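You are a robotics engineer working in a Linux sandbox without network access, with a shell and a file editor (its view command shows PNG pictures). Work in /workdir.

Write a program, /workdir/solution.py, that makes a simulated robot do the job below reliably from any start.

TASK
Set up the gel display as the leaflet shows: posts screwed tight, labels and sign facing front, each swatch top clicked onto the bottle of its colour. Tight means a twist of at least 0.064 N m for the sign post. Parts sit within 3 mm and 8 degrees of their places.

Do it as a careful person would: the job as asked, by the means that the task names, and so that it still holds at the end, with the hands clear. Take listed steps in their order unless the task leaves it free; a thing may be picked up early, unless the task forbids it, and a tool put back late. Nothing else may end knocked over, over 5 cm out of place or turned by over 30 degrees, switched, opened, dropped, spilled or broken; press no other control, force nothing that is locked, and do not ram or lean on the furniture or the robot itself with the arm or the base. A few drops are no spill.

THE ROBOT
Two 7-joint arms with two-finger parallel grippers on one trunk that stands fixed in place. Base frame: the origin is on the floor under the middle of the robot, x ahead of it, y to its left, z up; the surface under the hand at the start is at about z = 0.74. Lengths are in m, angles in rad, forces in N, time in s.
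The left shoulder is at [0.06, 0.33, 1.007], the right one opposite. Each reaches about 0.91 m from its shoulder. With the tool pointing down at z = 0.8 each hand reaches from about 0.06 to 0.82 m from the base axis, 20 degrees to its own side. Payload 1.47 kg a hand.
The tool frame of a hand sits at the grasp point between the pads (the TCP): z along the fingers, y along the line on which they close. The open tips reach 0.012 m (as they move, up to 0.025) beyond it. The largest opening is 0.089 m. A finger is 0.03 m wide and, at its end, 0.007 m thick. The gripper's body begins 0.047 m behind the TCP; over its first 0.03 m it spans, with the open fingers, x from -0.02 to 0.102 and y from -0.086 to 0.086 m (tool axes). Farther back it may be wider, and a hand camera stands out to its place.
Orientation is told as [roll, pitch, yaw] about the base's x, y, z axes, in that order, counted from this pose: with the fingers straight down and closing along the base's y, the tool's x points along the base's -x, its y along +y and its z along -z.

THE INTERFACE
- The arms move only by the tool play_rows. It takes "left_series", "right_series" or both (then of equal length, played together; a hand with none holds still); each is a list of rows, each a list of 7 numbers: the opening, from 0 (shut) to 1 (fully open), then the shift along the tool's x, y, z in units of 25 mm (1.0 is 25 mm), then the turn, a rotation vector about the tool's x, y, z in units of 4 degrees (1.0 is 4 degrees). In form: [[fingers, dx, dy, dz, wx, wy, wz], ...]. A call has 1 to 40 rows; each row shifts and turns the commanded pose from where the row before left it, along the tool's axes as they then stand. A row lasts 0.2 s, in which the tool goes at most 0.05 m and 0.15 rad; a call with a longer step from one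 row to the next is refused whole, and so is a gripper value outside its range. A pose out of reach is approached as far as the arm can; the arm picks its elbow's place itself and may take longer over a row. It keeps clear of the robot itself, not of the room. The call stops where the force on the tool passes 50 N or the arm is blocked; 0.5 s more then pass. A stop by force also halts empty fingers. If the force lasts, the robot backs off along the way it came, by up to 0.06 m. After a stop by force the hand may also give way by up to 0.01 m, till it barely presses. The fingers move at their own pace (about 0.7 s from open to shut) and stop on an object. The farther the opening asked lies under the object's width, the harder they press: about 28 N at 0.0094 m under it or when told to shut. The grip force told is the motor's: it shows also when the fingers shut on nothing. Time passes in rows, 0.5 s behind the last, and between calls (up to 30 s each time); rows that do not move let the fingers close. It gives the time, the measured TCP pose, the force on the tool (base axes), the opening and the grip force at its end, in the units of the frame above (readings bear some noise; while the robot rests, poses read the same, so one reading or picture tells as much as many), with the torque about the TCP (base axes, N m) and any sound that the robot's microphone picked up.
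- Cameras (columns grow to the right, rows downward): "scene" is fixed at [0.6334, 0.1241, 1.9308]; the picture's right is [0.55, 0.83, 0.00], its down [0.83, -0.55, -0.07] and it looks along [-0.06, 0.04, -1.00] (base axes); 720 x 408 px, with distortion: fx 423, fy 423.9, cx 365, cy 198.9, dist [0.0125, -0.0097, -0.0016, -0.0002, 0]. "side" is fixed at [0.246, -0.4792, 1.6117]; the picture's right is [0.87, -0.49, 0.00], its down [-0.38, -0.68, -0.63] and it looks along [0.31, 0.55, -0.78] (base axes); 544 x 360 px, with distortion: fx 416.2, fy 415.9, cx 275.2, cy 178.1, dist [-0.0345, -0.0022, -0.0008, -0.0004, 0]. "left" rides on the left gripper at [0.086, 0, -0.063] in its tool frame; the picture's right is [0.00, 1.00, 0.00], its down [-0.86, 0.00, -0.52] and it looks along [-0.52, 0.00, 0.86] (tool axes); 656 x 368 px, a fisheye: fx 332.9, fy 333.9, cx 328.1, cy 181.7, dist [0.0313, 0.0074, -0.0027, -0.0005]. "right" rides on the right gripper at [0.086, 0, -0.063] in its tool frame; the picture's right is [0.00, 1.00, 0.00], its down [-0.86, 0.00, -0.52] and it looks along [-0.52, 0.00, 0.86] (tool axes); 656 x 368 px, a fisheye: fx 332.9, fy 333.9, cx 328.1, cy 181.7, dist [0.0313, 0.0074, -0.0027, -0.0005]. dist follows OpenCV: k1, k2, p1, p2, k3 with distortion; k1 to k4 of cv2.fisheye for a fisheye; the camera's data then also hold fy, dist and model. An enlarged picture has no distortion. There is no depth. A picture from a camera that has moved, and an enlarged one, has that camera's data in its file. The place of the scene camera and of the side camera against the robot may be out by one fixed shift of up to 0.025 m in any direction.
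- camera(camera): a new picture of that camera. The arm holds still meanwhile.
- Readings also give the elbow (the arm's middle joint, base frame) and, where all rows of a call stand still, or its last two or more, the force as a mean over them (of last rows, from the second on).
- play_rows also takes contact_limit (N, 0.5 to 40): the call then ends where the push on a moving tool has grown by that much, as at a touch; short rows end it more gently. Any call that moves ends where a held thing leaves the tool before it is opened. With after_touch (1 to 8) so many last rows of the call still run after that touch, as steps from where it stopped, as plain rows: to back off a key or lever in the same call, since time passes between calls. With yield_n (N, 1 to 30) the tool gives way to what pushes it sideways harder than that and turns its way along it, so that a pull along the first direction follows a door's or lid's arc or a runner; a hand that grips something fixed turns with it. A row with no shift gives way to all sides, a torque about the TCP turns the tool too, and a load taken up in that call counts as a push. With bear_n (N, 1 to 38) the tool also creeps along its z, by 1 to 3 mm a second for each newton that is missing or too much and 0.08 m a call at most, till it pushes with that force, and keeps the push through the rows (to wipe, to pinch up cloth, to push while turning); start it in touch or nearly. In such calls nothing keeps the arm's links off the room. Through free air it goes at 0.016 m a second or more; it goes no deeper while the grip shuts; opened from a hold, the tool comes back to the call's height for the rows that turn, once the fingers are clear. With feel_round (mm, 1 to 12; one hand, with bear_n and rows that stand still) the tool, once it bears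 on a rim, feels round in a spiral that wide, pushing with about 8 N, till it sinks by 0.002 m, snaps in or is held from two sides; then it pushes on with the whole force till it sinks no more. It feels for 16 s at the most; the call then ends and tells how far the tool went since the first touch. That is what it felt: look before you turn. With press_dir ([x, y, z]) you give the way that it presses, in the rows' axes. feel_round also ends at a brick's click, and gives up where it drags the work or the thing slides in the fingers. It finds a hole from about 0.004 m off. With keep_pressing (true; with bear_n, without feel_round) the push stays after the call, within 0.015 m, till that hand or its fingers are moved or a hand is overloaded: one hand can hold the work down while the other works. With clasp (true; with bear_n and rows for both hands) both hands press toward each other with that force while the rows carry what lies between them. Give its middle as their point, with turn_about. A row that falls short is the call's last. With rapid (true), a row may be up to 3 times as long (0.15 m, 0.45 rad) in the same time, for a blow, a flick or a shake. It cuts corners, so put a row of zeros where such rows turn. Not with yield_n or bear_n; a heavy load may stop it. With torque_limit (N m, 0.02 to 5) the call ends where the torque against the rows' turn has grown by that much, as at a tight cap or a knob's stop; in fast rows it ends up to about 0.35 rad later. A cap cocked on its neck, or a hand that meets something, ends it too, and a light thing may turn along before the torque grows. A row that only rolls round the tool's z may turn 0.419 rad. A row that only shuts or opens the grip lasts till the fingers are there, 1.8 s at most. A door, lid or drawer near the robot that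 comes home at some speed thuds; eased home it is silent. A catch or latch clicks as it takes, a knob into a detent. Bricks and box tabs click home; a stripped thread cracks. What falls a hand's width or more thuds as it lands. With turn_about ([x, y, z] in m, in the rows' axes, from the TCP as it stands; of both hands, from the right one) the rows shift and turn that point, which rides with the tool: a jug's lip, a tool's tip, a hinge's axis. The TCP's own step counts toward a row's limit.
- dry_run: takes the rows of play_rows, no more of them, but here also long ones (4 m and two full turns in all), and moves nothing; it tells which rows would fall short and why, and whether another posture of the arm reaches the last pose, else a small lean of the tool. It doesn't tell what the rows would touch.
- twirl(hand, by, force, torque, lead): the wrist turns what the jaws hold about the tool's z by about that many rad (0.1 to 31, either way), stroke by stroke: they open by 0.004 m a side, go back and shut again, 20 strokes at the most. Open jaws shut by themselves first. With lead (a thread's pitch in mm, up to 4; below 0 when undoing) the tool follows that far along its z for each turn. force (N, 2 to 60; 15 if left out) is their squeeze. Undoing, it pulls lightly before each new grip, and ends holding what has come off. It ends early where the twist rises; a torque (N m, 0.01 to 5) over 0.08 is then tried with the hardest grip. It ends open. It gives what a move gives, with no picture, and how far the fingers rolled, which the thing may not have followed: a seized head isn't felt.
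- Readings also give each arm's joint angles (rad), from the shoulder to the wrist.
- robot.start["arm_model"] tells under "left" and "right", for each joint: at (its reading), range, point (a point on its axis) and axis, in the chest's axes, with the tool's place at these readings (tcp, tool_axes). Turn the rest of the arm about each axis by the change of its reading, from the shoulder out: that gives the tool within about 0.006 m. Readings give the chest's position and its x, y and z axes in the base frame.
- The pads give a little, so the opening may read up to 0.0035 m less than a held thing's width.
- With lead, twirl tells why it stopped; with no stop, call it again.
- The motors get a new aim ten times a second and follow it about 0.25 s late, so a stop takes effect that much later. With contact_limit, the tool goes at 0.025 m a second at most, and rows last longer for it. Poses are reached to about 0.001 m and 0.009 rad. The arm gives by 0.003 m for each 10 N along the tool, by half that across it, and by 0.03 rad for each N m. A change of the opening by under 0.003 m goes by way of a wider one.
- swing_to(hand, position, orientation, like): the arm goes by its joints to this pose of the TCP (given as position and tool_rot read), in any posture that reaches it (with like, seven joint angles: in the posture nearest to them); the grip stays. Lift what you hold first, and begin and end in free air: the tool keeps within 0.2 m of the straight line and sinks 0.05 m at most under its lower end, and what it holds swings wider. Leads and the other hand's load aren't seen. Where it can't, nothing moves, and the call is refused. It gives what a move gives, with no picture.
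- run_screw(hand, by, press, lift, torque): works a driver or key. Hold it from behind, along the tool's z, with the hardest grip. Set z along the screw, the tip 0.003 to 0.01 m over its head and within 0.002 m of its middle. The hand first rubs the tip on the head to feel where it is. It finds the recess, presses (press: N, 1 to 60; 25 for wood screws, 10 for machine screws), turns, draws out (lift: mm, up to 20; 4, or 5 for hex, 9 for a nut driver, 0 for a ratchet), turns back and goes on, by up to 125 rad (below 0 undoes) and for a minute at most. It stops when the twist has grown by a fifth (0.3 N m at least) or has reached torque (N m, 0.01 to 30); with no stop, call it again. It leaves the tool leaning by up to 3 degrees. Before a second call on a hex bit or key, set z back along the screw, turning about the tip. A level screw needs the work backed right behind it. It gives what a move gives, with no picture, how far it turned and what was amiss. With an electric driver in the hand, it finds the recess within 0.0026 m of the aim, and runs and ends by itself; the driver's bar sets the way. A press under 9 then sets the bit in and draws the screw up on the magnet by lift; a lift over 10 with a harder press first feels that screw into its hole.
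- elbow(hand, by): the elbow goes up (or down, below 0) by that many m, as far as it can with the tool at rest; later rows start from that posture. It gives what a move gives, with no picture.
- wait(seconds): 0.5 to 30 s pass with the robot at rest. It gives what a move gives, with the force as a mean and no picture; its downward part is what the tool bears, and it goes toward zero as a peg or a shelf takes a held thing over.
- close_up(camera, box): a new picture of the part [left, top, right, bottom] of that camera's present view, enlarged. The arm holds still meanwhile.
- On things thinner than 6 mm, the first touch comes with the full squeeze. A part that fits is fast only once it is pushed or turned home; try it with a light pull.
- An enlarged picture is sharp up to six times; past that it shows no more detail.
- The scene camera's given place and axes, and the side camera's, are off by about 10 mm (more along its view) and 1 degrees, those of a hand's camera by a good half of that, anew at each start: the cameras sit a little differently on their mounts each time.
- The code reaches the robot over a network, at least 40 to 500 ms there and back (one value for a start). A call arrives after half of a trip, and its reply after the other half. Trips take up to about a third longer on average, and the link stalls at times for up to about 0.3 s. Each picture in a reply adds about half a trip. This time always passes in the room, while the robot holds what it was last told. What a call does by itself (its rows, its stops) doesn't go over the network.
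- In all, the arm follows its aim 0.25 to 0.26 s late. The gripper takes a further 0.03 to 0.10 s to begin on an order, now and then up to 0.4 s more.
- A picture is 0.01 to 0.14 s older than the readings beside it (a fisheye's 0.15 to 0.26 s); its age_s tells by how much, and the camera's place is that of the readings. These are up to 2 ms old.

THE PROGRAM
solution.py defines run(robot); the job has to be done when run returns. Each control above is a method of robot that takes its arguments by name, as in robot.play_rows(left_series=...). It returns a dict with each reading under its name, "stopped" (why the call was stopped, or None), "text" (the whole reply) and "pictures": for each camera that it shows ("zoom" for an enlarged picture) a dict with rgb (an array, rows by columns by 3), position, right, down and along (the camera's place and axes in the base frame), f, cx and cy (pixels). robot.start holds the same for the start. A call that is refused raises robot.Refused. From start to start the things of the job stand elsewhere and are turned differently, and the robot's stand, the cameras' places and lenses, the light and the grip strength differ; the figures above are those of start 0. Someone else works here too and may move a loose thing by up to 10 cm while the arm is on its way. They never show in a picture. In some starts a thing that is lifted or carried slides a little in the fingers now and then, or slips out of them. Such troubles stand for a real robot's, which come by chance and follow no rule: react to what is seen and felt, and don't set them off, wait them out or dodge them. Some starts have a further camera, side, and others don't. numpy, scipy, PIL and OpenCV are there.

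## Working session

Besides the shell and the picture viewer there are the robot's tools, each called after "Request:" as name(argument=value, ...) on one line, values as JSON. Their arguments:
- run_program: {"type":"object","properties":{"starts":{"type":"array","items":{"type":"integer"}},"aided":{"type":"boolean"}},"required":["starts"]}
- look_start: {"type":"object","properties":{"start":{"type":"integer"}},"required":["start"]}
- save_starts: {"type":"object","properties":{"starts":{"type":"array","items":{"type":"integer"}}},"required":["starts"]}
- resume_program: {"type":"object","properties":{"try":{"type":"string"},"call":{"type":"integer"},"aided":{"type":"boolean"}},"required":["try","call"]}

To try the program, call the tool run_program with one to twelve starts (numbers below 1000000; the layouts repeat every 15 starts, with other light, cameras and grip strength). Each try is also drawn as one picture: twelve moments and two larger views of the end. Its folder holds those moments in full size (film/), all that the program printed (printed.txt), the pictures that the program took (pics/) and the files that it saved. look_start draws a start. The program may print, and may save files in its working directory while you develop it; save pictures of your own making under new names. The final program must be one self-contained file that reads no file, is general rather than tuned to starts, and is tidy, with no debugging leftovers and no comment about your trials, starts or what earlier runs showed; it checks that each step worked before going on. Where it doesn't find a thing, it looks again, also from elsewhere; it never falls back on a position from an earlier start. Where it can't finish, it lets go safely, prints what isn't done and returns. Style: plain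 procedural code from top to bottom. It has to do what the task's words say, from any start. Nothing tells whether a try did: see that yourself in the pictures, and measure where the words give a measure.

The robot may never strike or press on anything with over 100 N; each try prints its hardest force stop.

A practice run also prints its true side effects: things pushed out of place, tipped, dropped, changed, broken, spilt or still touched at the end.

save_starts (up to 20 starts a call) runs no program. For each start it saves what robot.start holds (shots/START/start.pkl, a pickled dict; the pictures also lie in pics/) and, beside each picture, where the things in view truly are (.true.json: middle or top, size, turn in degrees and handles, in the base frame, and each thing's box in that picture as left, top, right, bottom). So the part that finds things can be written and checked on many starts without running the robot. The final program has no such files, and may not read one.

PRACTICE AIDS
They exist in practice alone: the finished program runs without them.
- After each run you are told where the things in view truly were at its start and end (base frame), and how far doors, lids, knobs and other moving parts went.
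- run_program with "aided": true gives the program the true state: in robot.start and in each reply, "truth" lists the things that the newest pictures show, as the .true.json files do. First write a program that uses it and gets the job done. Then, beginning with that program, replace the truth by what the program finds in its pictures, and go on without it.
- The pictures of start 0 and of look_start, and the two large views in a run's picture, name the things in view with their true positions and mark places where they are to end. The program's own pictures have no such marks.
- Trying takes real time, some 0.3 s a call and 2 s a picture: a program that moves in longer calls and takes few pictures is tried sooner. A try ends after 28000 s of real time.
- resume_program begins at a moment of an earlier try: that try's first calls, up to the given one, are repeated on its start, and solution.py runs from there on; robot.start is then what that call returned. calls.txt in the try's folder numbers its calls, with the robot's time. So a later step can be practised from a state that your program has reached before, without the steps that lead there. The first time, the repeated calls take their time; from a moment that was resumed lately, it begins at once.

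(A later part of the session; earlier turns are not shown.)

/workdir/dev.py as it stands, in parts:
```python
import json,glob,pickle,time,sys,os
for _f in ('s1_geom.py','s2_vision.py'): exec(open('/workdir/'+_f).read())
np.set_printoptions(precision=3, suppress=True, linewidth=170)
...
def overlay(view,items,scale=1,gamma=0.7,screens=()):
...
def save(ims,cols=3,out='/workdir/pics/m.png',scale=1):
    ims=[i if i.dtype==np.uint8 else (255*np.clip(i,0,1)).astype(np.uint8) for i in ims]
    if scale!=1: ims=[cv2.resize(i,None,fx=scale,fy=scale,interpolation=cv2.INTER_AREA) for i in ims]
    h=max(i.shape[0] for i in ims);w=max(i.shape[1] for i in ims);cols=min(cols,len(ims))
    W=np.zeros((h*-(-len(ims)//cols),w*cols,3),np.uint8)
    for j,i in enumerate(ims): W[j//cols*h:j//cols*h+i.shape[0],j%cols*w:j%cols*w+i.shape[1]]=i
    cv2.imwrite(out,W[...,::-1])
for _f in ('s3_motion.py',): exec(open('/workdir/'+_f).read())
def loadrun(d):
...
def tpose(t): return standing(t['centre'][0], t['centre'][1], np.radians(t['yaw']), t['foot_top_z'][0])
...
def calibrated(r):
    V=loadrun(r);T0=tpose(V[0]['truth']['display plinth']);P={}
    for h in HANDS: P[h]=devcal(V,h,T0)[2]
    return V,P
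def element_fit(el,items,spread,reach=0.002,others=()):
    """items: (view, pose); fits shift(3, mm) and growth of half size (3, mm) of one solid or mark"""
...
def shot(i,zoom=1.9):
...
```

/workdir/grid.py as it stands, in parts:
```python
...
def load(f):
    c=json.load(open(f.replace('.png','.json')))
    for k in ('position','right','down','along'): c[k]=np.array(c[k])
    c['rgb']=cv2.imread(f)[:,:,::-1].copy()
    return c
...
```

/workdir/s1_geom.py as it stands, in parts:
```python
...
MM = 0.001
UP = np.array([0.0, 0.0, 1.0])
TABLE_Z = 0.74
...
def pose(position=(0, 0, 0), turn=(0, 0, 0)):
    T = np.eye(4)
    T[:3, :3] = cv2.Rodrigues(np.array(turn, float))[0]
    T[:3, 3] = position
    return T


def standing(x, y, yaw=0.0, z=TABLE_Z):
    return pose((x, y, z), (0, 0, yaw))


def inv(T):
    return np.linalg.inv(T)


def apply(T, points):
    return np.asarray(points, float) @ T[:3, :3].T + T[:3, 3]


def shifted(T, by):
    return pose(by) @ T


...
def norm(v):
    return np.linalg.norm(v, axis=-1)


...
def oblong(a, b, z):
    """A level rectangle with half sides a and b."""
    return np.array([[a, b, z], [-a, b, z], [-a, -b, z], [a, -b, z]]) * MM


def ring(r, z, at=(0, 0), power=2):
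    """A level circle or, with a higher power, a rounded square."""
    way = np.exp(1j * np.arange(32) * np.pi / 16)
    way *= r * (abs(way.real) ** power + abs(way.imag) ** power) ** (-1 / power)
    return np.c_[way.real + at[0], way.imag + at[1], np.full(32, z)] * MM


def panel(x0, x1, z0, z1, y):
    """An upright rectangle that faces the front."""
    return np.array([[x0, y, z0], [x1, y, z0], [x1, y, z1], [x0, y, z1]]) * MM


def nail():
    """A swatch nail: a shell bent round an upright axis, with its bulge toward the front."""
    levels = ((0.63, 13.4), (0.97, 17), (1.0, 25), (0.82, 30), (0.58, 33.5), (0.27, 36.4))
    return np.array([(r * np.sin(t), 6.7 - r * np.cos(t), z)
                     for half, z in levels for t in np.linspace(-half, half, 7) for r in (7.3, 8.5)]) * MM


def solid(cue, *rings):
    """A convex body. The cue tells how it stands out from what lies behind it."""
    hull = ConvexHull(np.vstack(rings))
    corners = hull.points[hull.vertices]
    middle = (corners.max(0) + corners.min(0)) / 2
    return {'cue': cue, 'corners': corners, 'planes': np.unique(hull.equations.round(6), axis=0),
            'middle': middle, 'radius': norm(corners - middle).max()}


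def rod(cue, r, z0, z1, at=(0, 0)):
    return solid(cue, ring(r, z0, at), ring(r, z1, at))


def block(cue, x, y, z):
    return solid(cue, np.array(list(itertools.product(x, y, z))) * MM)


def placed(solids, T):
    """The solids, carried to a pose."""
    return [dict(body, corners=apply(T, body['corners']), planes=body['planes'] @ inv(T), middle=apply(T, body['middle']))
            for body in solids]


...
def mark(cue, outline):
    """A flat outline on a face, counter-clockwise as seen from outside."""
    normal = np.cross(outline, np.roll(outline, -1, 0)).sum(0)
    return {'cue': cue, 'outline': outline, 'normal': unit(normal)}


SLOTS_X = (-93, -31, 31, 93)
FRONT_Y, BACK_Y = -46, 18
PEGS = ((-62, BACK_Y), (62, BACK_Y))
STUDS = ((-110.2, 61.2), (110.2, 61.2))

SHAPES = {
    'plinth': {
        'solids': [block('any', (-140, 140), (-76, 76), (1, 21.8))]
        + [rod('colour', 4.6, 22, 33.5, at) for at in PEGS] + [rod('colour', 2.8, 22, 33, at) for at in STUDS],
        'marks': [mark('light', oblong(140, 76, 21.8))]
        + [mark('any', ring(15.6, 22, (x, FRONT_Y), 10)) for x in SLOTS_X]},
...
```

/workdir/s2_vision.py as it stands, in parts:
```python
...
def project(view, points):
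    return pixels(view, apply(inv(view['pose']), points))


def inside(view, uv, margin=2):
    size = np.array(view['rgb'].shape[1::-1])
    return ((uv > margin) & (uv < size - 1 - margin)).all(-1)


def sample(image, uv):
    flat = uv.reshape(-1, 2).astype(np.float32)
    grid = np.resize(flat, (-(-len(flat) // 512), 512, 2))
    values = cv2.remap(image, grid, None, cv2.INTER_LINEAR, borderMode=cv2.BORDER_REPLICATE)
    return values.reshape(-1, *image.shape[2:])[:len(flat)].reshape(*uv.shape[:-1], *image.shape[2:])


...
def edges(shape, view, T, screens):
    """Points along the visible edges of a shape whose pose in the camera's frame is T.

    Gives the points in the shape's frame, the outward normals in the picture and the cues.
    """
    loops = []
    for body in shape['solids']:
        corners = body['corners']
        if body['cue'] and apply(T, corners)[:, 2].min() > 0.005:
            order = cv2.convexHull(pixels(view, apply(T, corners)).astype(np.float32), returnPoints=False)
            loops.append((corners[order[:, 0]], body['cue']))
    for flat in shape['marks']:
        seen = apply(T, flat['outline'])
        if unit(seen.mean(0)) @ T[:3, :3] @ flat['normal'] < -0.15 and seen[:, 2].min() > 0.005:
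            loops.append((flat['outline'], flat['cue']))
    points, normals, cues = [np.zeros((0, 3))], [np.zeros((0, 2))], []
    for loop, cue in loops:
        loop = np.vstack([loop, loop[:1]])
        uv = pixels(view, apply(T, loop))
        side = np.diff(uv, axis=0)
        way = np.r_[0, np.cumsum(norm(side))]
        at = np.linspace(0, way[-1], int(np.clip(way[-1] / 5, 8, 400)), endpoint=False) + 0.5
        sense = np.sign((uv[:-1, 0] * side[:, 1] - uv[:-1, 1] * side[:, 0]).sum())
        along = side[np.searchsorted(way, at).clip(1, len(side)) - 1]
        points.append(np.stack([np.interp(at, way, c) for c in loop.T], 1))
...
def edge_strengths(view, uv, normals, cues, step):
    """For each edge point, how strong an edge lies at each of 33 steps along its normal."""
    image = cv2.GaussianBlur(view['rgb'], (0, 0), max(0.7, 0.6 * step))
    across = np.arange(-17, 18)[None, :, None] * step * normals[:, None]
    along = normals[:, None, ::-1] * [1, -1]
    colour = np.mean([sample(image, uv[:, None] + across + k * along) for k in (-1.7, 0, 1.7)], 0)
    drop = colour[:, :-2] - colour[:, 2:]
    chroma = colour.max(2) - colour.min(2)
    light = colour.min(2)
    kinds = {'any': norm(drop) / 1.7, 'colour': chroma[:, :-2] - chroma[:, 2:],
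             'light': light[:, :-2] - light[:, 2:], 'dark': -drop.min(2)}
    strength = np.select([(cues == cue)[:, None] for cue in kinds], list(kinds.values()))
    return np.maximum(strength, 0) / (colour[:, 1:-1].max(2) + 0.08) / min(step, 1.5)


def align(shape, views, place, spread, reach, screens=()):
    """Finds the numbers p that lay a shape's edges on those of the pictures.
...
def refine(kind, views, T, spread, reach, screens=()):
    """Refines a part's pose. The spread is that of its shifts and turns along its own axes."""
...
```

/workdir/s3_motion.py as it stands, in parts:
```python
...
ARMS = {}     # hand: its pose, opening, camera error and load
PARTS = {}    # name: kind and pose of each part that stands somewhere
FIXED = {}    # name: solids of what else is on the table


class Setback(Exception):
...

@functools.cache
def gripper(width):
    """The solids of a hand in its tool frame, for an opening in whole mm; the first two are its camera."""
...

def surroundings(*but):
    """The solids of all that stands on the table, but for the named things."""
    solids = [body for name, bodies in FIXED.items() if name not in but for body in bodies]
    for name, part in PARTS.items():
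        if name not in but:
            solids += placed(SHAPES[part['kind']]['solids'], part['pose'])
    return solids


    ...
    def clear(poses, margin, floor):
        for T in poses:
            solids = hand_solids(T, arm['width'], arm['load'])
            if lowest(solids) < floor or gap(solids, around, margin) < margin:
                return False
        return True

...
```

View /workdir/pics/m.png

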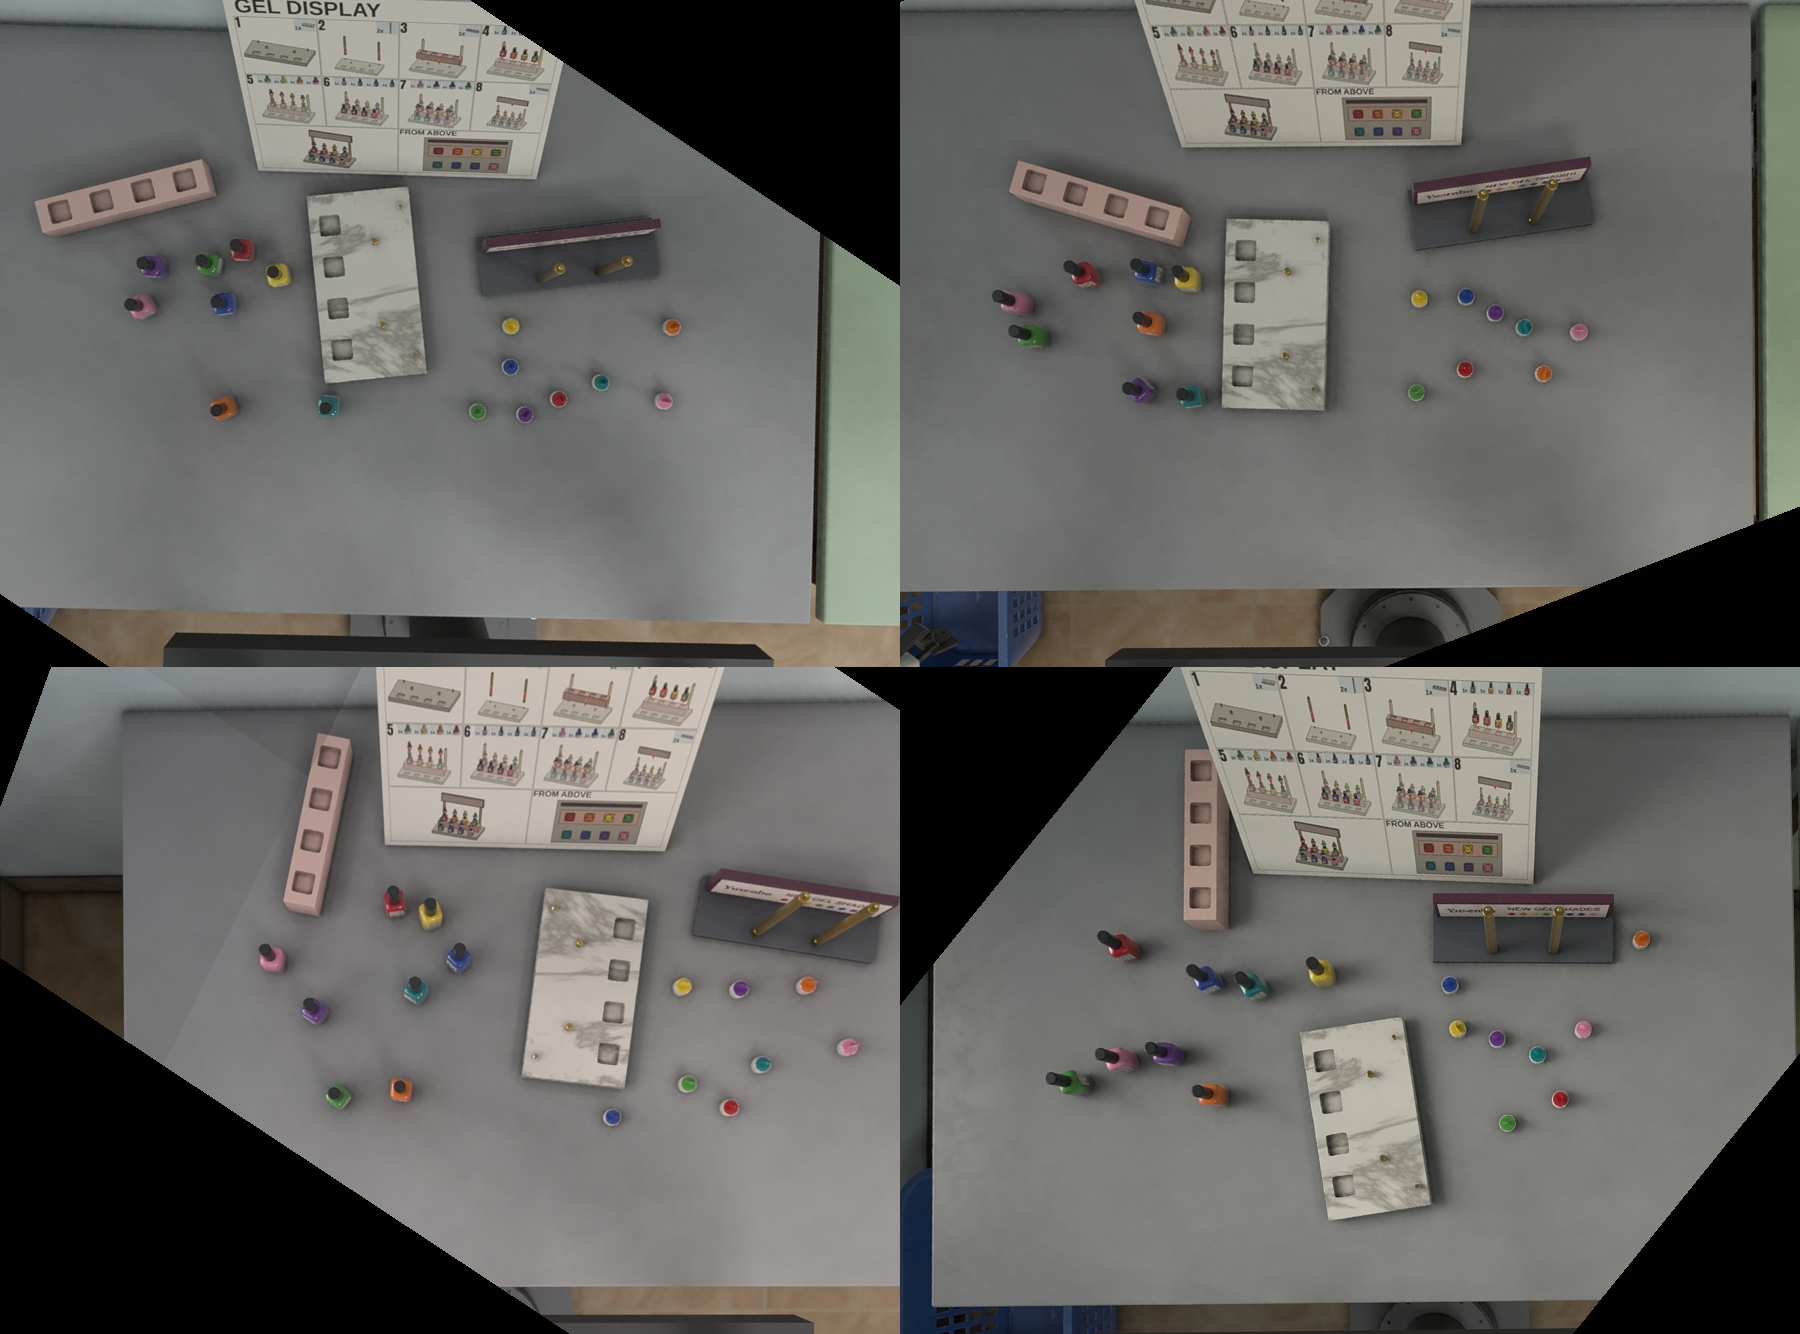

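```bash
cd /workdir; cat > t12.py <<'E'
from dev import *
R=pickle.load(open('/tmp/R.pkl','rb'))
print(type(R), [type(r) for r in (R.values() if isinstance(R,dict) else R)][:1])
ims=[]
for k in (0,13):
    V,P=calibrated(f'runs/015_start{k}')
    W=[v for v in V if v['tag'] in('display sign','sign post0')]
    T=tpose(W[0]['truth']['display sign']);T,s=refine('sign',W,T,[.003,.003,.002,0,0,.02],.004)
    el=block('any',(-133,133),(-80,15),(-10,0))
    print(s,element_fit(el,[(v,T) for v in W],[5,8,1,5,8,1],0.008,SHAPES['sign']['solids']))
    ims+=[overlay(v,[('sign',T),({'solids':[el],'marks':[]},T)]) for v in W]
save(ims,3)
E
python3 t12.py
```

```text
<class 'list'> [<class 'tuple'>]
0.8623279098873592 (array([ -0.37, -28.21,  -5.03]), array([134.88,  44.67,   4.16]), np.float64(0.94))
0.8684563758389262 (array([  0.67, -28.39,  -4.79]), array([134.5 ,  44.59,   4.56]), np.float64(0.98))
```

View /workdir/pics/m.png

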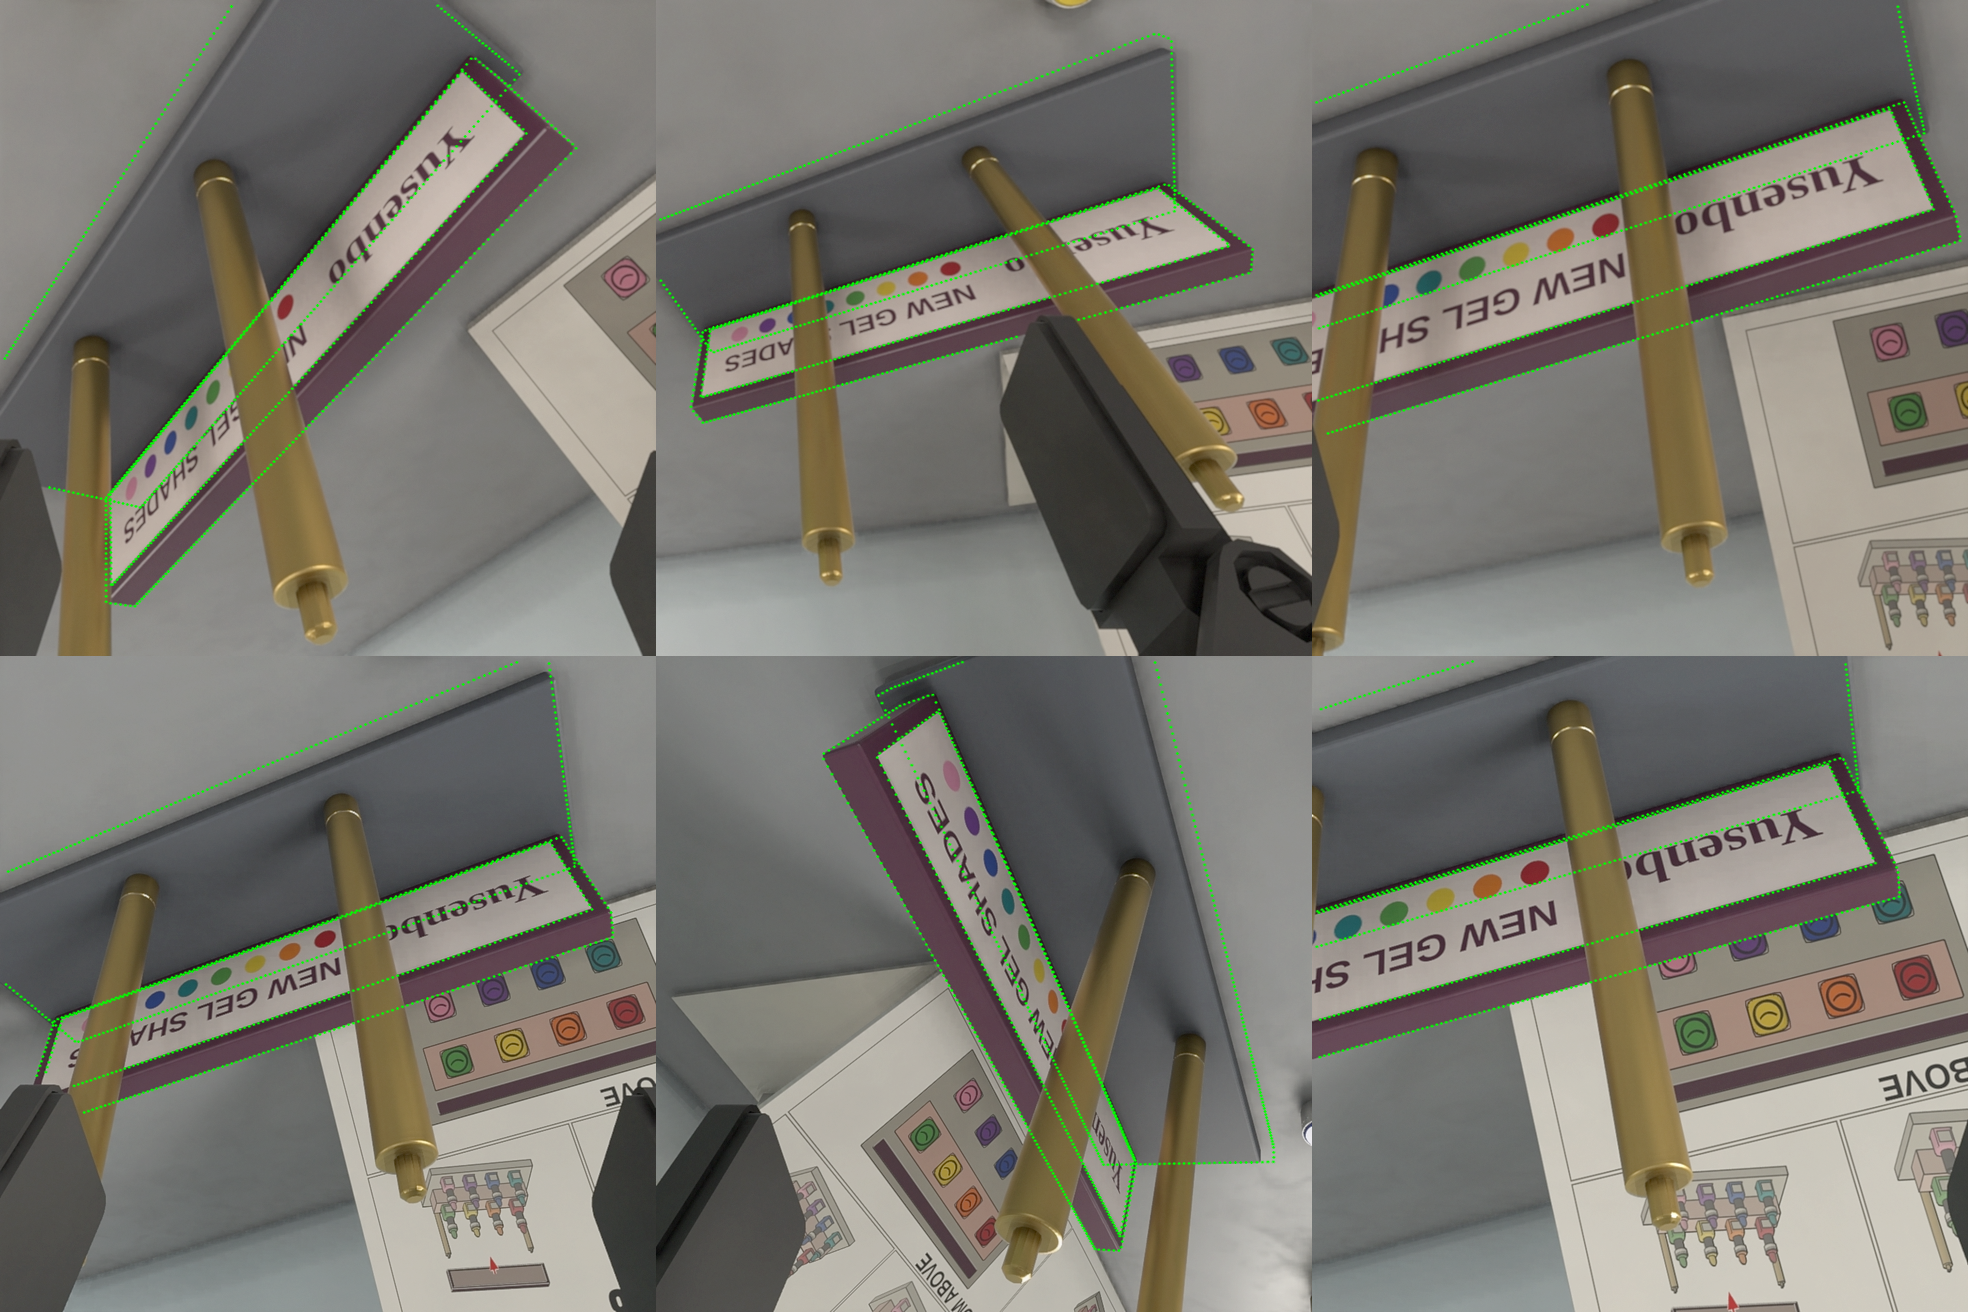

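```bash
cd /workdir; cat > t13.py <<'E'
from dev import *
ims=[]
init={0:(.885,.02,-1.6),1:(.935,.11,-1.57),8:(.875,-.04,-1.6),13:(.835,.01,-1.6)}
for k in (0,1,8,13):
    V,P=calibrated(f'runs/015_start{k}');P=P['left']
    S=V[:6]
    # scene camera on the plinth
    def place(p,v): return inv(pose(P[:3,3])@pose(p[:3],p[3:6])@pose(-P[:3,3])@v['given'])@P
    p,s=align(SHAPES['plinth'],S,place,[.02,.02,.02,.01,.01,.02],0.05);print(p,s)
    for v in S: v['pose']=pose(P[:3,3])@pose(p[:3],p[3:6])@pose(-P[:3,3])@v['given']
    sh={'solids':[],'marks':[mark('light',panel(-210,210,0,297,0))]}
    T0=standing(*init[k])
    def pl(p,v): return inv(v['pose'])@T0@standing(p[0],p[1],p[2],0)@pose(turn=(-0.7+p[3],0,0))@np.diag([1+p[4],1,1+p[5],1])
    p,s=align(sh,S,pl,[.03,.03,.05,.1,.05,.1],0.06);print(' leaflet',p,s,'lean',np.degrees(.7-p[3]),420*(1+p[4]),297*(1+p[5]))
    ims+=[overlay(v,[(sh,v['pose']@pl(p,v))]) for v in S if inside(v,project(v,np.array([[1.,init[k][1],.85]])),-100)[0]][:2]
save(ims,3,scale=.7)
E
python3 t13.py
```

```text
[-0.006 -0.028  0.    -0.006 -0.011  0.026] 1.0
 leaflet [ 0.024  0.     0.024  0.079 -0.032 -0.051] 0.6855123674911661 lean 35.576245862497316 406.5448089992107 281.9544131857482
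[ 0.002  0.012 -0.001 -0.021  0.01  -0.009] 1.0
 leaflet [-0.019  0.001  0.013  0.183  0.001  0.023] 0.9975186104218362 lean 29.59509573826525 420.46500789210717 303.81406781956787
[-0.002  0.007 -0.004  0.038  0.002 -0.002] 1.0
 leaflet [-0.009  0.006 -0.018  0.191  0.003  0.022] 1.0 lean 29.188549496530847 421.057810517326 303.5881591718806
[ 0.018 -0.026 -0.008 -0.014 -0.004 -0.011] 0.9988876529477196
 leaflet [ 0.028  0.019 -0.008  0.176 -0.001  0.021] 1.0 lean 30.03849475624973 419.6813185791714 303.1316539968143
```

View /workdir/pics/m.png

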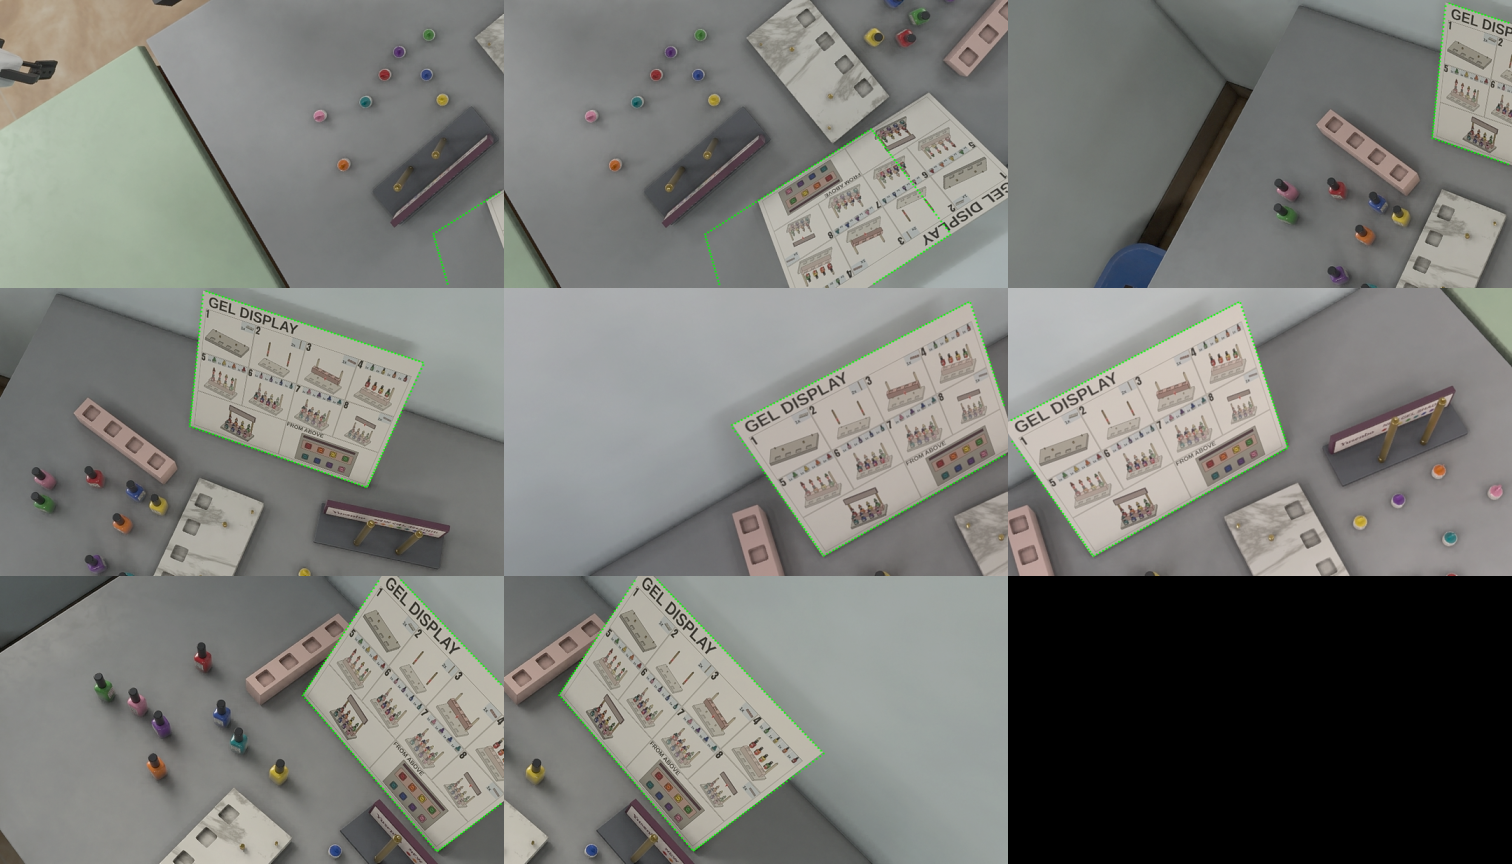

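```bash
cd /workdir; cat > t14.py <<'E'
from dev import *
ims=[]
for k in (0,1,8,13):
    V=loadrun(f'runs/015_start{k}')
    ims+=[v['rgb'] for v in V if 'bottle' in v['tag'] or 'top' in v['tag']]
save(ims,12,scale=.25)
E
python3 t14.py
```

```text
(no output)
```

View /workdir/pics/m.png

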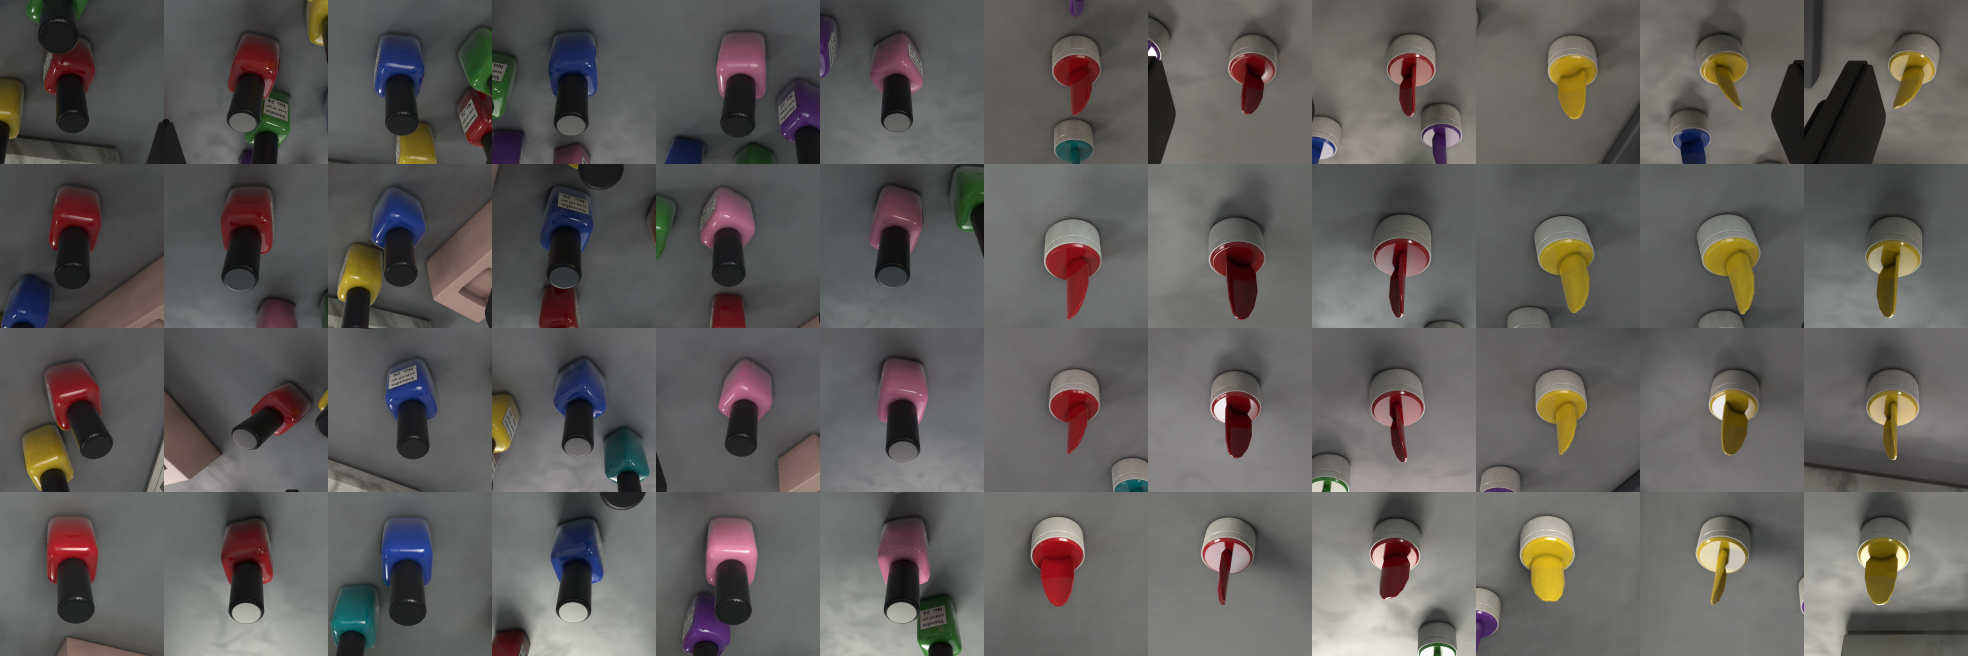

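```bash
cd /workdir; mkdir -p old; cp s1_geom.py s2_vision.py s3_motion.py dev.py old/; python3 - <<'E'
import re
s=open('s1_geom.py').read()
s=s.replace('''def solid(cue, *rings):
    """A convex body. The cue tells how it stands out from what lies behind it."""''','''def solid(paint, *rings):
    """A convex body round these points."""''')
s=s.replace("'cue': cue","'paint': paint").replace("(cue,","(paint,")
i=s.index("SHAPES = {")
s=s[:i]+'''# 'own' stands for the colour of a bottle or top.
SHAPES = {
    'leaflet': {
        'solids': [solid('pale', panel(-210, 210, 0, 1, 0), panel(-210, 210, 0, 262, 151.5))],
        'marks': []},
    'holder': {
        'solids': [block('slate', (-135, 135), (-45, 45), (0, 10))],
        'marks': []},
    'plinth': {
        'solids': [block('pale', (-140, 140), (-76, 76), (1, 21.8))]
        + [rod('brass', 4.6, 22, 33.5, at) for at in PEGS] + [rod('brass', 2.8, 22, 33, at) for at in STUDS],
        'marks': [mark('white', oblong(140, 76, 21.8))]
        + [mark('shade', ring(15.6, 22, (x, FRONT_Y), 10)) for x in SLOTS_X]},
    'riser': {
        'solids': [block('rose', (-125, 125), (-24, 24), (1, 41.8))],
        'marks': [mark('rose', oblong(125, 23.9, 41.8))] + [mark('rose', ring(15.6, 42, (x, 0), 10)) for x in SLOTS_X]},
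    'bottle': {
        'solids': [solid('own', *(ring(r, z, power=4.85) for r, z in
                                  ((13.8, 0), (15, 3), (15, 33.5), (14.2, 37.1), (12.5, 38.9)))),
                   solid('black', ring(8.87, 40.3), ring(8.87, 70.8), ring(7.8, 72))],
        'marks': [mark('white', panel(-10, 10, 13.3, 31.7, -15.4))]},
    'top': {
        'solids': [rod('collar', 12, 0.3, 12.8), solid('own', nail())],
        'marks': [mark('own', ring(11.4, 13.4))]},
    'post': {
        'solids': [rod('brass', 7, 0, 150), rod('brass', 3, 150, 159)],
        'marks': []},
    'sign': {
        'solids': [block('plum', (-127.9, 127.9), (-6.7, 6.7), (3, 54.6))],
        'marks': [mark('white', panel(-122.6, 122.6, 4.5, 50.4, -7.2))]},
}

# Ranges of hue (degrees), saturation and brightness, with the table's grey counted as 1.
PAINTS = {
    'red': ((-11, 8), (0.42, 1), (0.25, 9)),
    'orange': ((9, 31), (0.45, 1), (0.55, 9)),
    'yellow': ((42, 62), (0.42, 1), (0.7, 9)),
    'green': ((85, 140), (0.25, 1), (0.25, 9)),
    'teal': ((165, 200), (0.3, 1), (0.25, 9)),
    'blue': ((210, 245), (0.33, 1), (0.25, 9)),
    'purple': ((255, 295), (0.28, 1), (0.25, 9)),
    'pink': ((-38, -11), (0.2, 0.6), (0.75, 9)),
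    'brass': ((27, 48), (0.27, 0.75), (0.3, 1.3)),
    'rose': ((-3, 27), (0.12, 0.38), (0.7, 9)),
    'plum': ((-55, -8), (0.18, 0.7), (0.2, 0.9)),
    'slate': ((180, 270), (0.05, 0.3), (0.4, 0.85)),
    'black': ((-60, 300), (0, 0.4), (0, 0.55)),
    'pale': ((-60, 300), (0, 0.16), (1.2, 9)),
    'white': ((-60, 300), (0, 0.16), (1.2, 9)),
}
'''
open('s1_geom.py','w').write(s)
s=open('s2_vision.py').read()
s=s.replace("if body['cue'] and apply","if apply").replace("['cue']","['paint']").replace("cues","paints").replace("loop, cue in","loop, paint in").replace("[cue] *","[paint] *")
a=s.index("    kinds = {");b=s.index("    return np.maximum(strength")
s=s[:a]+'''    strength = np.select([(paints == paint)[:, None] for paint in ('brass', 'white', 'black')],
                         [chroma[:, :-2] - chroma[:, 2:], light[:, :-2] - light[:, 2:], -drop.min(2)], norm(drop) / 1.7)
'''+s[b:]
s+='''

def chart(views, centre, half, cell):
    """What one camera's pictures show, redrawn as if it looked straight down; a pixel is a cell at the centre's height."""
    eye = views[0]['pose'][:3, 3]
    count = int(half / cell)
    steps = np.arange(-count, count + 1) * cell
    points = centre + np.stack([*np.meshgrid(steps, -steps), np.zeros((len(steps), len(steps)))], -1)
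    rgb, known = np.zeros(points.shape, np.float32), np.zeros(points.shape[:2], bool)
    for view in views:
        uv = project(view, points)
        seen = inside(view, uv) & view.get('known', np.ones((1, 1), bool)).any()
        blur = 0.35 * cell * view['f'] / norm(centre - eye)
        rgb[seen] = sample(cv2.GaussianBlur(view['rgb'], (0, 0), blur), uv)[seen]
        known |= seen
    return dict(views[0], rgb=rgb, f=(eye - centre)[2] / cell, pose=pose(eye, (np.pi, 0, 0)),
                centre=count + (eye - centre)[:2] * (1, -1) / cell), known & rgb.any(2)


def fill(image, view, points, value):
    """Paints the outline of some points into an image that belongs to a view."""
    if apply(inv(view['pose']), points)[:, 2].min() > 0.005:
        outline = cv2.convexHull(np.round(16 * project(view, points)).clip(-1e6, 1e6).astype(np.int32))
        cv2.fillConvexPoly(image, outline, value, shift=4)


def painted(rgb, paint):
    """Which pixels have this paint, in a picture balanced on the table's grey."""
    hsv = cv2.cvtColor(rgb.astype(np.float32), cv2.COLOR_RGB2HSV)
    hsv[..., 0] = (hsv[..., 0] + 60) % 360 - 60
    low, high = np.array(PAINTS[paint]).T
    return ((hsv >= low) & (hsv <= high)).all(-1)


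def match(views, kind, colour, poses, reach, screens=()):
    """Out of these poses, each shifted by up to reach, the one that best covers the part's paints.

    Gives that pose, the area that it explains less that which it doesn't, and the share of this in the whole.
    """
    shape = SHAPES[kind]
    body = shape['solids'][0]
    cell = np.clip(body['radius'] / 20, MM, 4 * MM)
    centre = apply(poses[0], body['middle'])
    flat, known = chart(views, centre, reach + 2.5 * body['radius'] + 0.04, cell)
    covered = np.zeros(known.shape, np.uint8)
    for screen in list(screens) + flat['screens']:
        fill(covered, flat, screen['corners'], 1)
    known &= cv2.dilate(covered, np.ones((3, 3))) == 0
    paints = list(dict.fromkeys(piece['paint'] for piece in shape['solids'] + shape['marks']))
    masks = [np.zeros(known.shape, np.float32) if paint not in (*PAINTS, 'own') else
             np.float32(known * (2.0 * painted(flat['rgb'] / flat['grey'], colour if paint == 'own' else paint) - 1))
             for paint in paints]
    span, best = int(reach / cell), (None, -np.inf, -1.0)
    for T in poses:
        drawn = np.zeros(known.shape, np.uint8)
        for piece in shape['solids']:
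            fill(drawn, flat, apply(T, piece['corners']), 1 + paints.index(piece['paint']))
        for piece in shape['marks']:
            if (flat['pose'][:3, 3] - apply(T, piece['outline'][0])) @ T[:3, :3] @ piece['normal'] > 0:
                fill(drawn, flat, apply(T, piece['outline']), 1 + paints.index(piece['paint']))
        inner = drawn[span:-span, span:-span]
        border = cv2.dilate(np.uint8(inner > 0), np.ones((7, 7)))
        x, y, w, h = cv2.boundingRect(border)
        if not w:
            continue
        inner, border = inner[y:y + h, x:x + w], border[y:y + h, x:x + w] & (inner[y:y + h, x:x + w] == 0)
        window = np.s_[y:y + h + 2 * span, x:x + w + 2 * span]
        main = paints.index('own') if 'own' in paints else 0
        score = -cv2.matchTemplate(np.float32(masks[main][window] > 0), np.float32(border), cv2.TM_CCORR)
        for k, mask in enumerate(masks):
            score += cv2.matchTemplate(mask[window], np.float32(inner == k + 1), cv2.TM_CCORR)
        _, area, _, (u, v) = cv2.minMaxLoc(score)
        if area * cell ** 2 > best[1]:
            best = shifted(T, np.array([u - span, span - v, 0]) * cell), area * cell ** 2, area / np.count_nonzero(inner)
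    return best
'''
s=s.replace(" & view.get('known', np.ones((1, 1), bool)).any()","")
open('s2_vision.py','w').write(s)
s=open('s3_motion.py').read()
s=s.replace("FIXED = {}    # name: solids of what else is on the table\n","")
s=s.replace('''    solids = [body for name, bodies in FIXED.items() if name not in but for body in bodies]
    for name, part in PARTS.items():
        if name not in but:
            solids += placed(SHAPES[part['kind']]['solids'], part['pose'])
    return solids
''','''    return [body for name in PARTS if name not in but for body in solids_of(name)]
''')
s=s.replace('''def surroundings(''','''def solids_of(name):
    return placed(SHAPES[kind_of(name)]['solids'], PARTS[name])


def surroundings(''')
s=s.replace("PARTS = {}    # name: kind and pose of each part that stands somewhere","PARTS = {}    # name: pose of each thing that stands somewhere")
s=s.replace('''@functools.cache
def gripper''','''def kind_of(name):
    return name.split()[-1]


@functools.cache
def gripper''')
open('s3_motion.py','w').write(s)
E
cat > s4_find.py <<'E'


# ---------------------------------------------------------------- finding the parts

BACK_ROW = ('red', 'orange', 'yellow', 'green')
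FRONT_ROW = ('teal', 'blue', 'purple', 'pink')
POSTS = ('first post', 'second post')
THINGS = ('leaflet', 'plinth', 'riser', 'sign', 'holder', *POSTS,
          *(f'{colour} {kind}' for kind in ('bottle', 'top') for colour in BACK_ROW + FRONT_ROW))
TABLE_MIDDLE = np.array([0.66, 0.08, TABLE_Z])


def colour_of(name):
    paint = SHAPES[kind_of(name)]['solids'][0]['paint']
    return name.split()[0] if kind_of(name) in ('bottle', 'top') else paint


def table_grey(view):
    """The colour of the table in a picture that shows much of it."""
    rgb = chart([view], TABLE_MIDDLE, 0.4, 0.01)
    rgb = rgb[0]['rgb'][rgb[1]]
    return np.median(rgb[np.ptp(rgb, axis=1) < 0.2 * rgb.max(1)], 0)


def support(position, but):
    """The height of what lies under a place."""
    heights = [TABLE_Z]
    for name in {'holder', 'plinth', 'riser'}.intersection(PARTS) - {but}:
        body = solids_of(name)[0]
        top = body['corners'][:, 2].max()
        if (body['planes'] @ (*position[:2], top - 2 * MM, 1)).max() < 0:
            heights.append(top)
    return max(heights)


def postures(name, position):
    """The poses in which a thing may stand at a place."""
    kind = kind_of(name)
    yaws = {'leaflet': range(-111, -68, 3), 'bottle': range(0, 360, 30), 'top': (0, 90), 'post': (0,),
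            'sign': range(0, 360, 4)}.get(kind, range(0, 180, 4))
    z = TABLE_Z if kind in ('leaflet', 'holder', 'plinth') else support(position, name)
    middle = SHAPES[kind]['solids'][0]['middle'] * (1, 1, 0)
    return [standing(*position[:2], np.radians(yaw), z) @ pose(-middle) for yaw in yaws]


def lookalikes(name):
    """The solids of the known things that could be taken for this one, or hide it."""
    alike = [other for other in PARTS if other != name and
             (other in ('leaflet', 'sign') or colour_of(other) == colour_of(name))]
    return [body for other in alike for body in solids_of(other)]


def search(views, name):
    """Looks for a thing all over the table. Gives its pose, or None."""
    kind, colour, screens = kind_of(name), colour_of(name), lookalikes(name)
    radius = SHAPES[kind]['solids'][0]['radius']
    flat, known = chart(views, TABLE_MIDDLE + 0.02 * UP, 0.66, 3 * MM)
    amount = np.float32(known & painted(flat['rgb'] / flat['grey'], colour))
    for screen in screens + flat['screens']:
        fill(amount, flat, screen['corners'], 0)
    amount = cv2.GaussianBlur(amount, (0, 0), min(radius / 2.5, 0.04) / (3 * MM))
    v, u = np.indices(amount.shape) - len(amount) // 2
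    places = TABLE_MIDDLE + np.stack([u, -v, 0 * u], -1) * 3 * MM
    amount[(places[..., 0] < 0.26) | (places[..., 0] > 1.08) | (places[..., 1] < -0.5)] = 0
    best = (None, 0, 0)
    for _ in range(4):
        place = places[np.unravel_index(amount.argmax(), amount.shape)]
        if amount.max() < 0.02:
            break
        amount[norm(places - place) < max(radius, 0.03)] = 0
        found = match(views, kind, colour, postures(name, place), max(0.6 * radius, 0.03), screens)
        middle = apply(found[0], SHAPES[kind]['solids'][0]['middle'])
        found = match(views, kind, colour, postures(name, middle), 0.025, screens)
        if found[1] > best[1]:
            best = found
    return best
E
sed -i "s/for _f in ('s3_motion.py',)/for _f in ('s3_motion.py','s4_find.py')/" dev.py
cat > t15.py <<'E'
from dev import *
ims=[]
for i in map(int,sys.argv[1:]):
    v=shot(i);v['grey']=table_grey(v);PARTS.clear();t0=time.time();out=[]
    for n in THINGS:
        T,a,s=search([v],n)
        if T is not None and s>0.1: PARTS[n]=T
        out.append(f"{n[:3]}{n.split()[-1][0]}:{s:.2f}")
    print(i,round(time.time()-t0),' '.join(out))
    im=overlay(v,[(kind_of(n),T) for n,T in PARTS.items()])
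    w=dict(v,rgb=im.astype('f4')/255);ims.append(np.rot90(chart([w],TABLE_MIDDLE,.6,.0019)[0]['rgb'])[60:-90])
save(ims,3)
E
python3 t15.py 0 1 2 3 4 5
```

```text
0 6 leal:0.58 plip:0.76 risr:0.91 sigs:0.21 holh:0.32 firp:0.00 secp:0.00 redb:0.25 orab:0.18 yelb:0.12 greb:0.33 teab:0.17 blub:0.33 purb:0.45 pinb:0.42 redt:0.40 orat:0.47 yelt:0.58 gret:0.49 teat:0.34 blut:0.41 purt:0.33 pint:0.69
1 6 leal:0.40 plip:0.66 risr:0.80 sigs:0.00 holh:0.60 firp:0.00 secp:0.00 redb:0.23 orab:0.28 yelb:0.37 greb:0.42 teab:0.33 blub:0.24 purb:0.32 pinb:0.24 redt:0.42 orat:0.57 yelt:0.65 gret:0.60 teat:0.40 blut:0.49 purt:0.40 pint:0.76
2 6 leal:0.42 plip:0.60 risr:0.75 sigs:0.55 holh:0.76 firp:0.00 secp:0.00 redb:0.23 orab:0.13 yelb:0.06 greb:0.28 teab:0.31 blub:0.26 purb:0.25 pinb:0.31 redt:0.34 orat:0.54 yelt:0.56 gret:0.50 teat:0.36 blut:0.41 purt:0.35 pint:0.73
3 6 leal:0.56 plip:0.57 risr:0.76 sigs:0.35 holh:0.56 firp:0.00 secp:0.00 redb:0.27 orab:0.21 yelb:0.02 greb:0.49 teab:0.19 blub:0.31 purb:0.37 pinb:0.31 redt:0.37 orat:0.57 yelt:0.56 gret:0.54 teat:0.41 blut:0.23 purt:0.45 pint:0.71
4 6 leal:0.60 plip:0.67 risr:0.86 sigs:0.00 holh:0.00 firp:0.48 secp:0.44 redb:0.30 orab:0.00 yelb:0.42 greb:0.44 teab:0.53 blub:0.32 purb:0.39 pinb:0.37 redt:0.42 orat:0.45 yelt:0.50 gret:0.55 teat:0.50 blut:0.52 purt:0.53 pint:0.56
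5 6 leal:0.75 plip:0.69 risr:0.81 sigs:0.00 holh:0.77 firp:0.00 secp:0.00 redb:0.43 orab:0.27 yelb:0.36 greb:0.40 teab:0.37 blub:0.24 purb:0.33 pinb:0.45 redt:0.32 orat:0.44 yelt:0.51 gret:0.39 teat:0.23 blut:0.28 purt:0.29 pint:0.65
```

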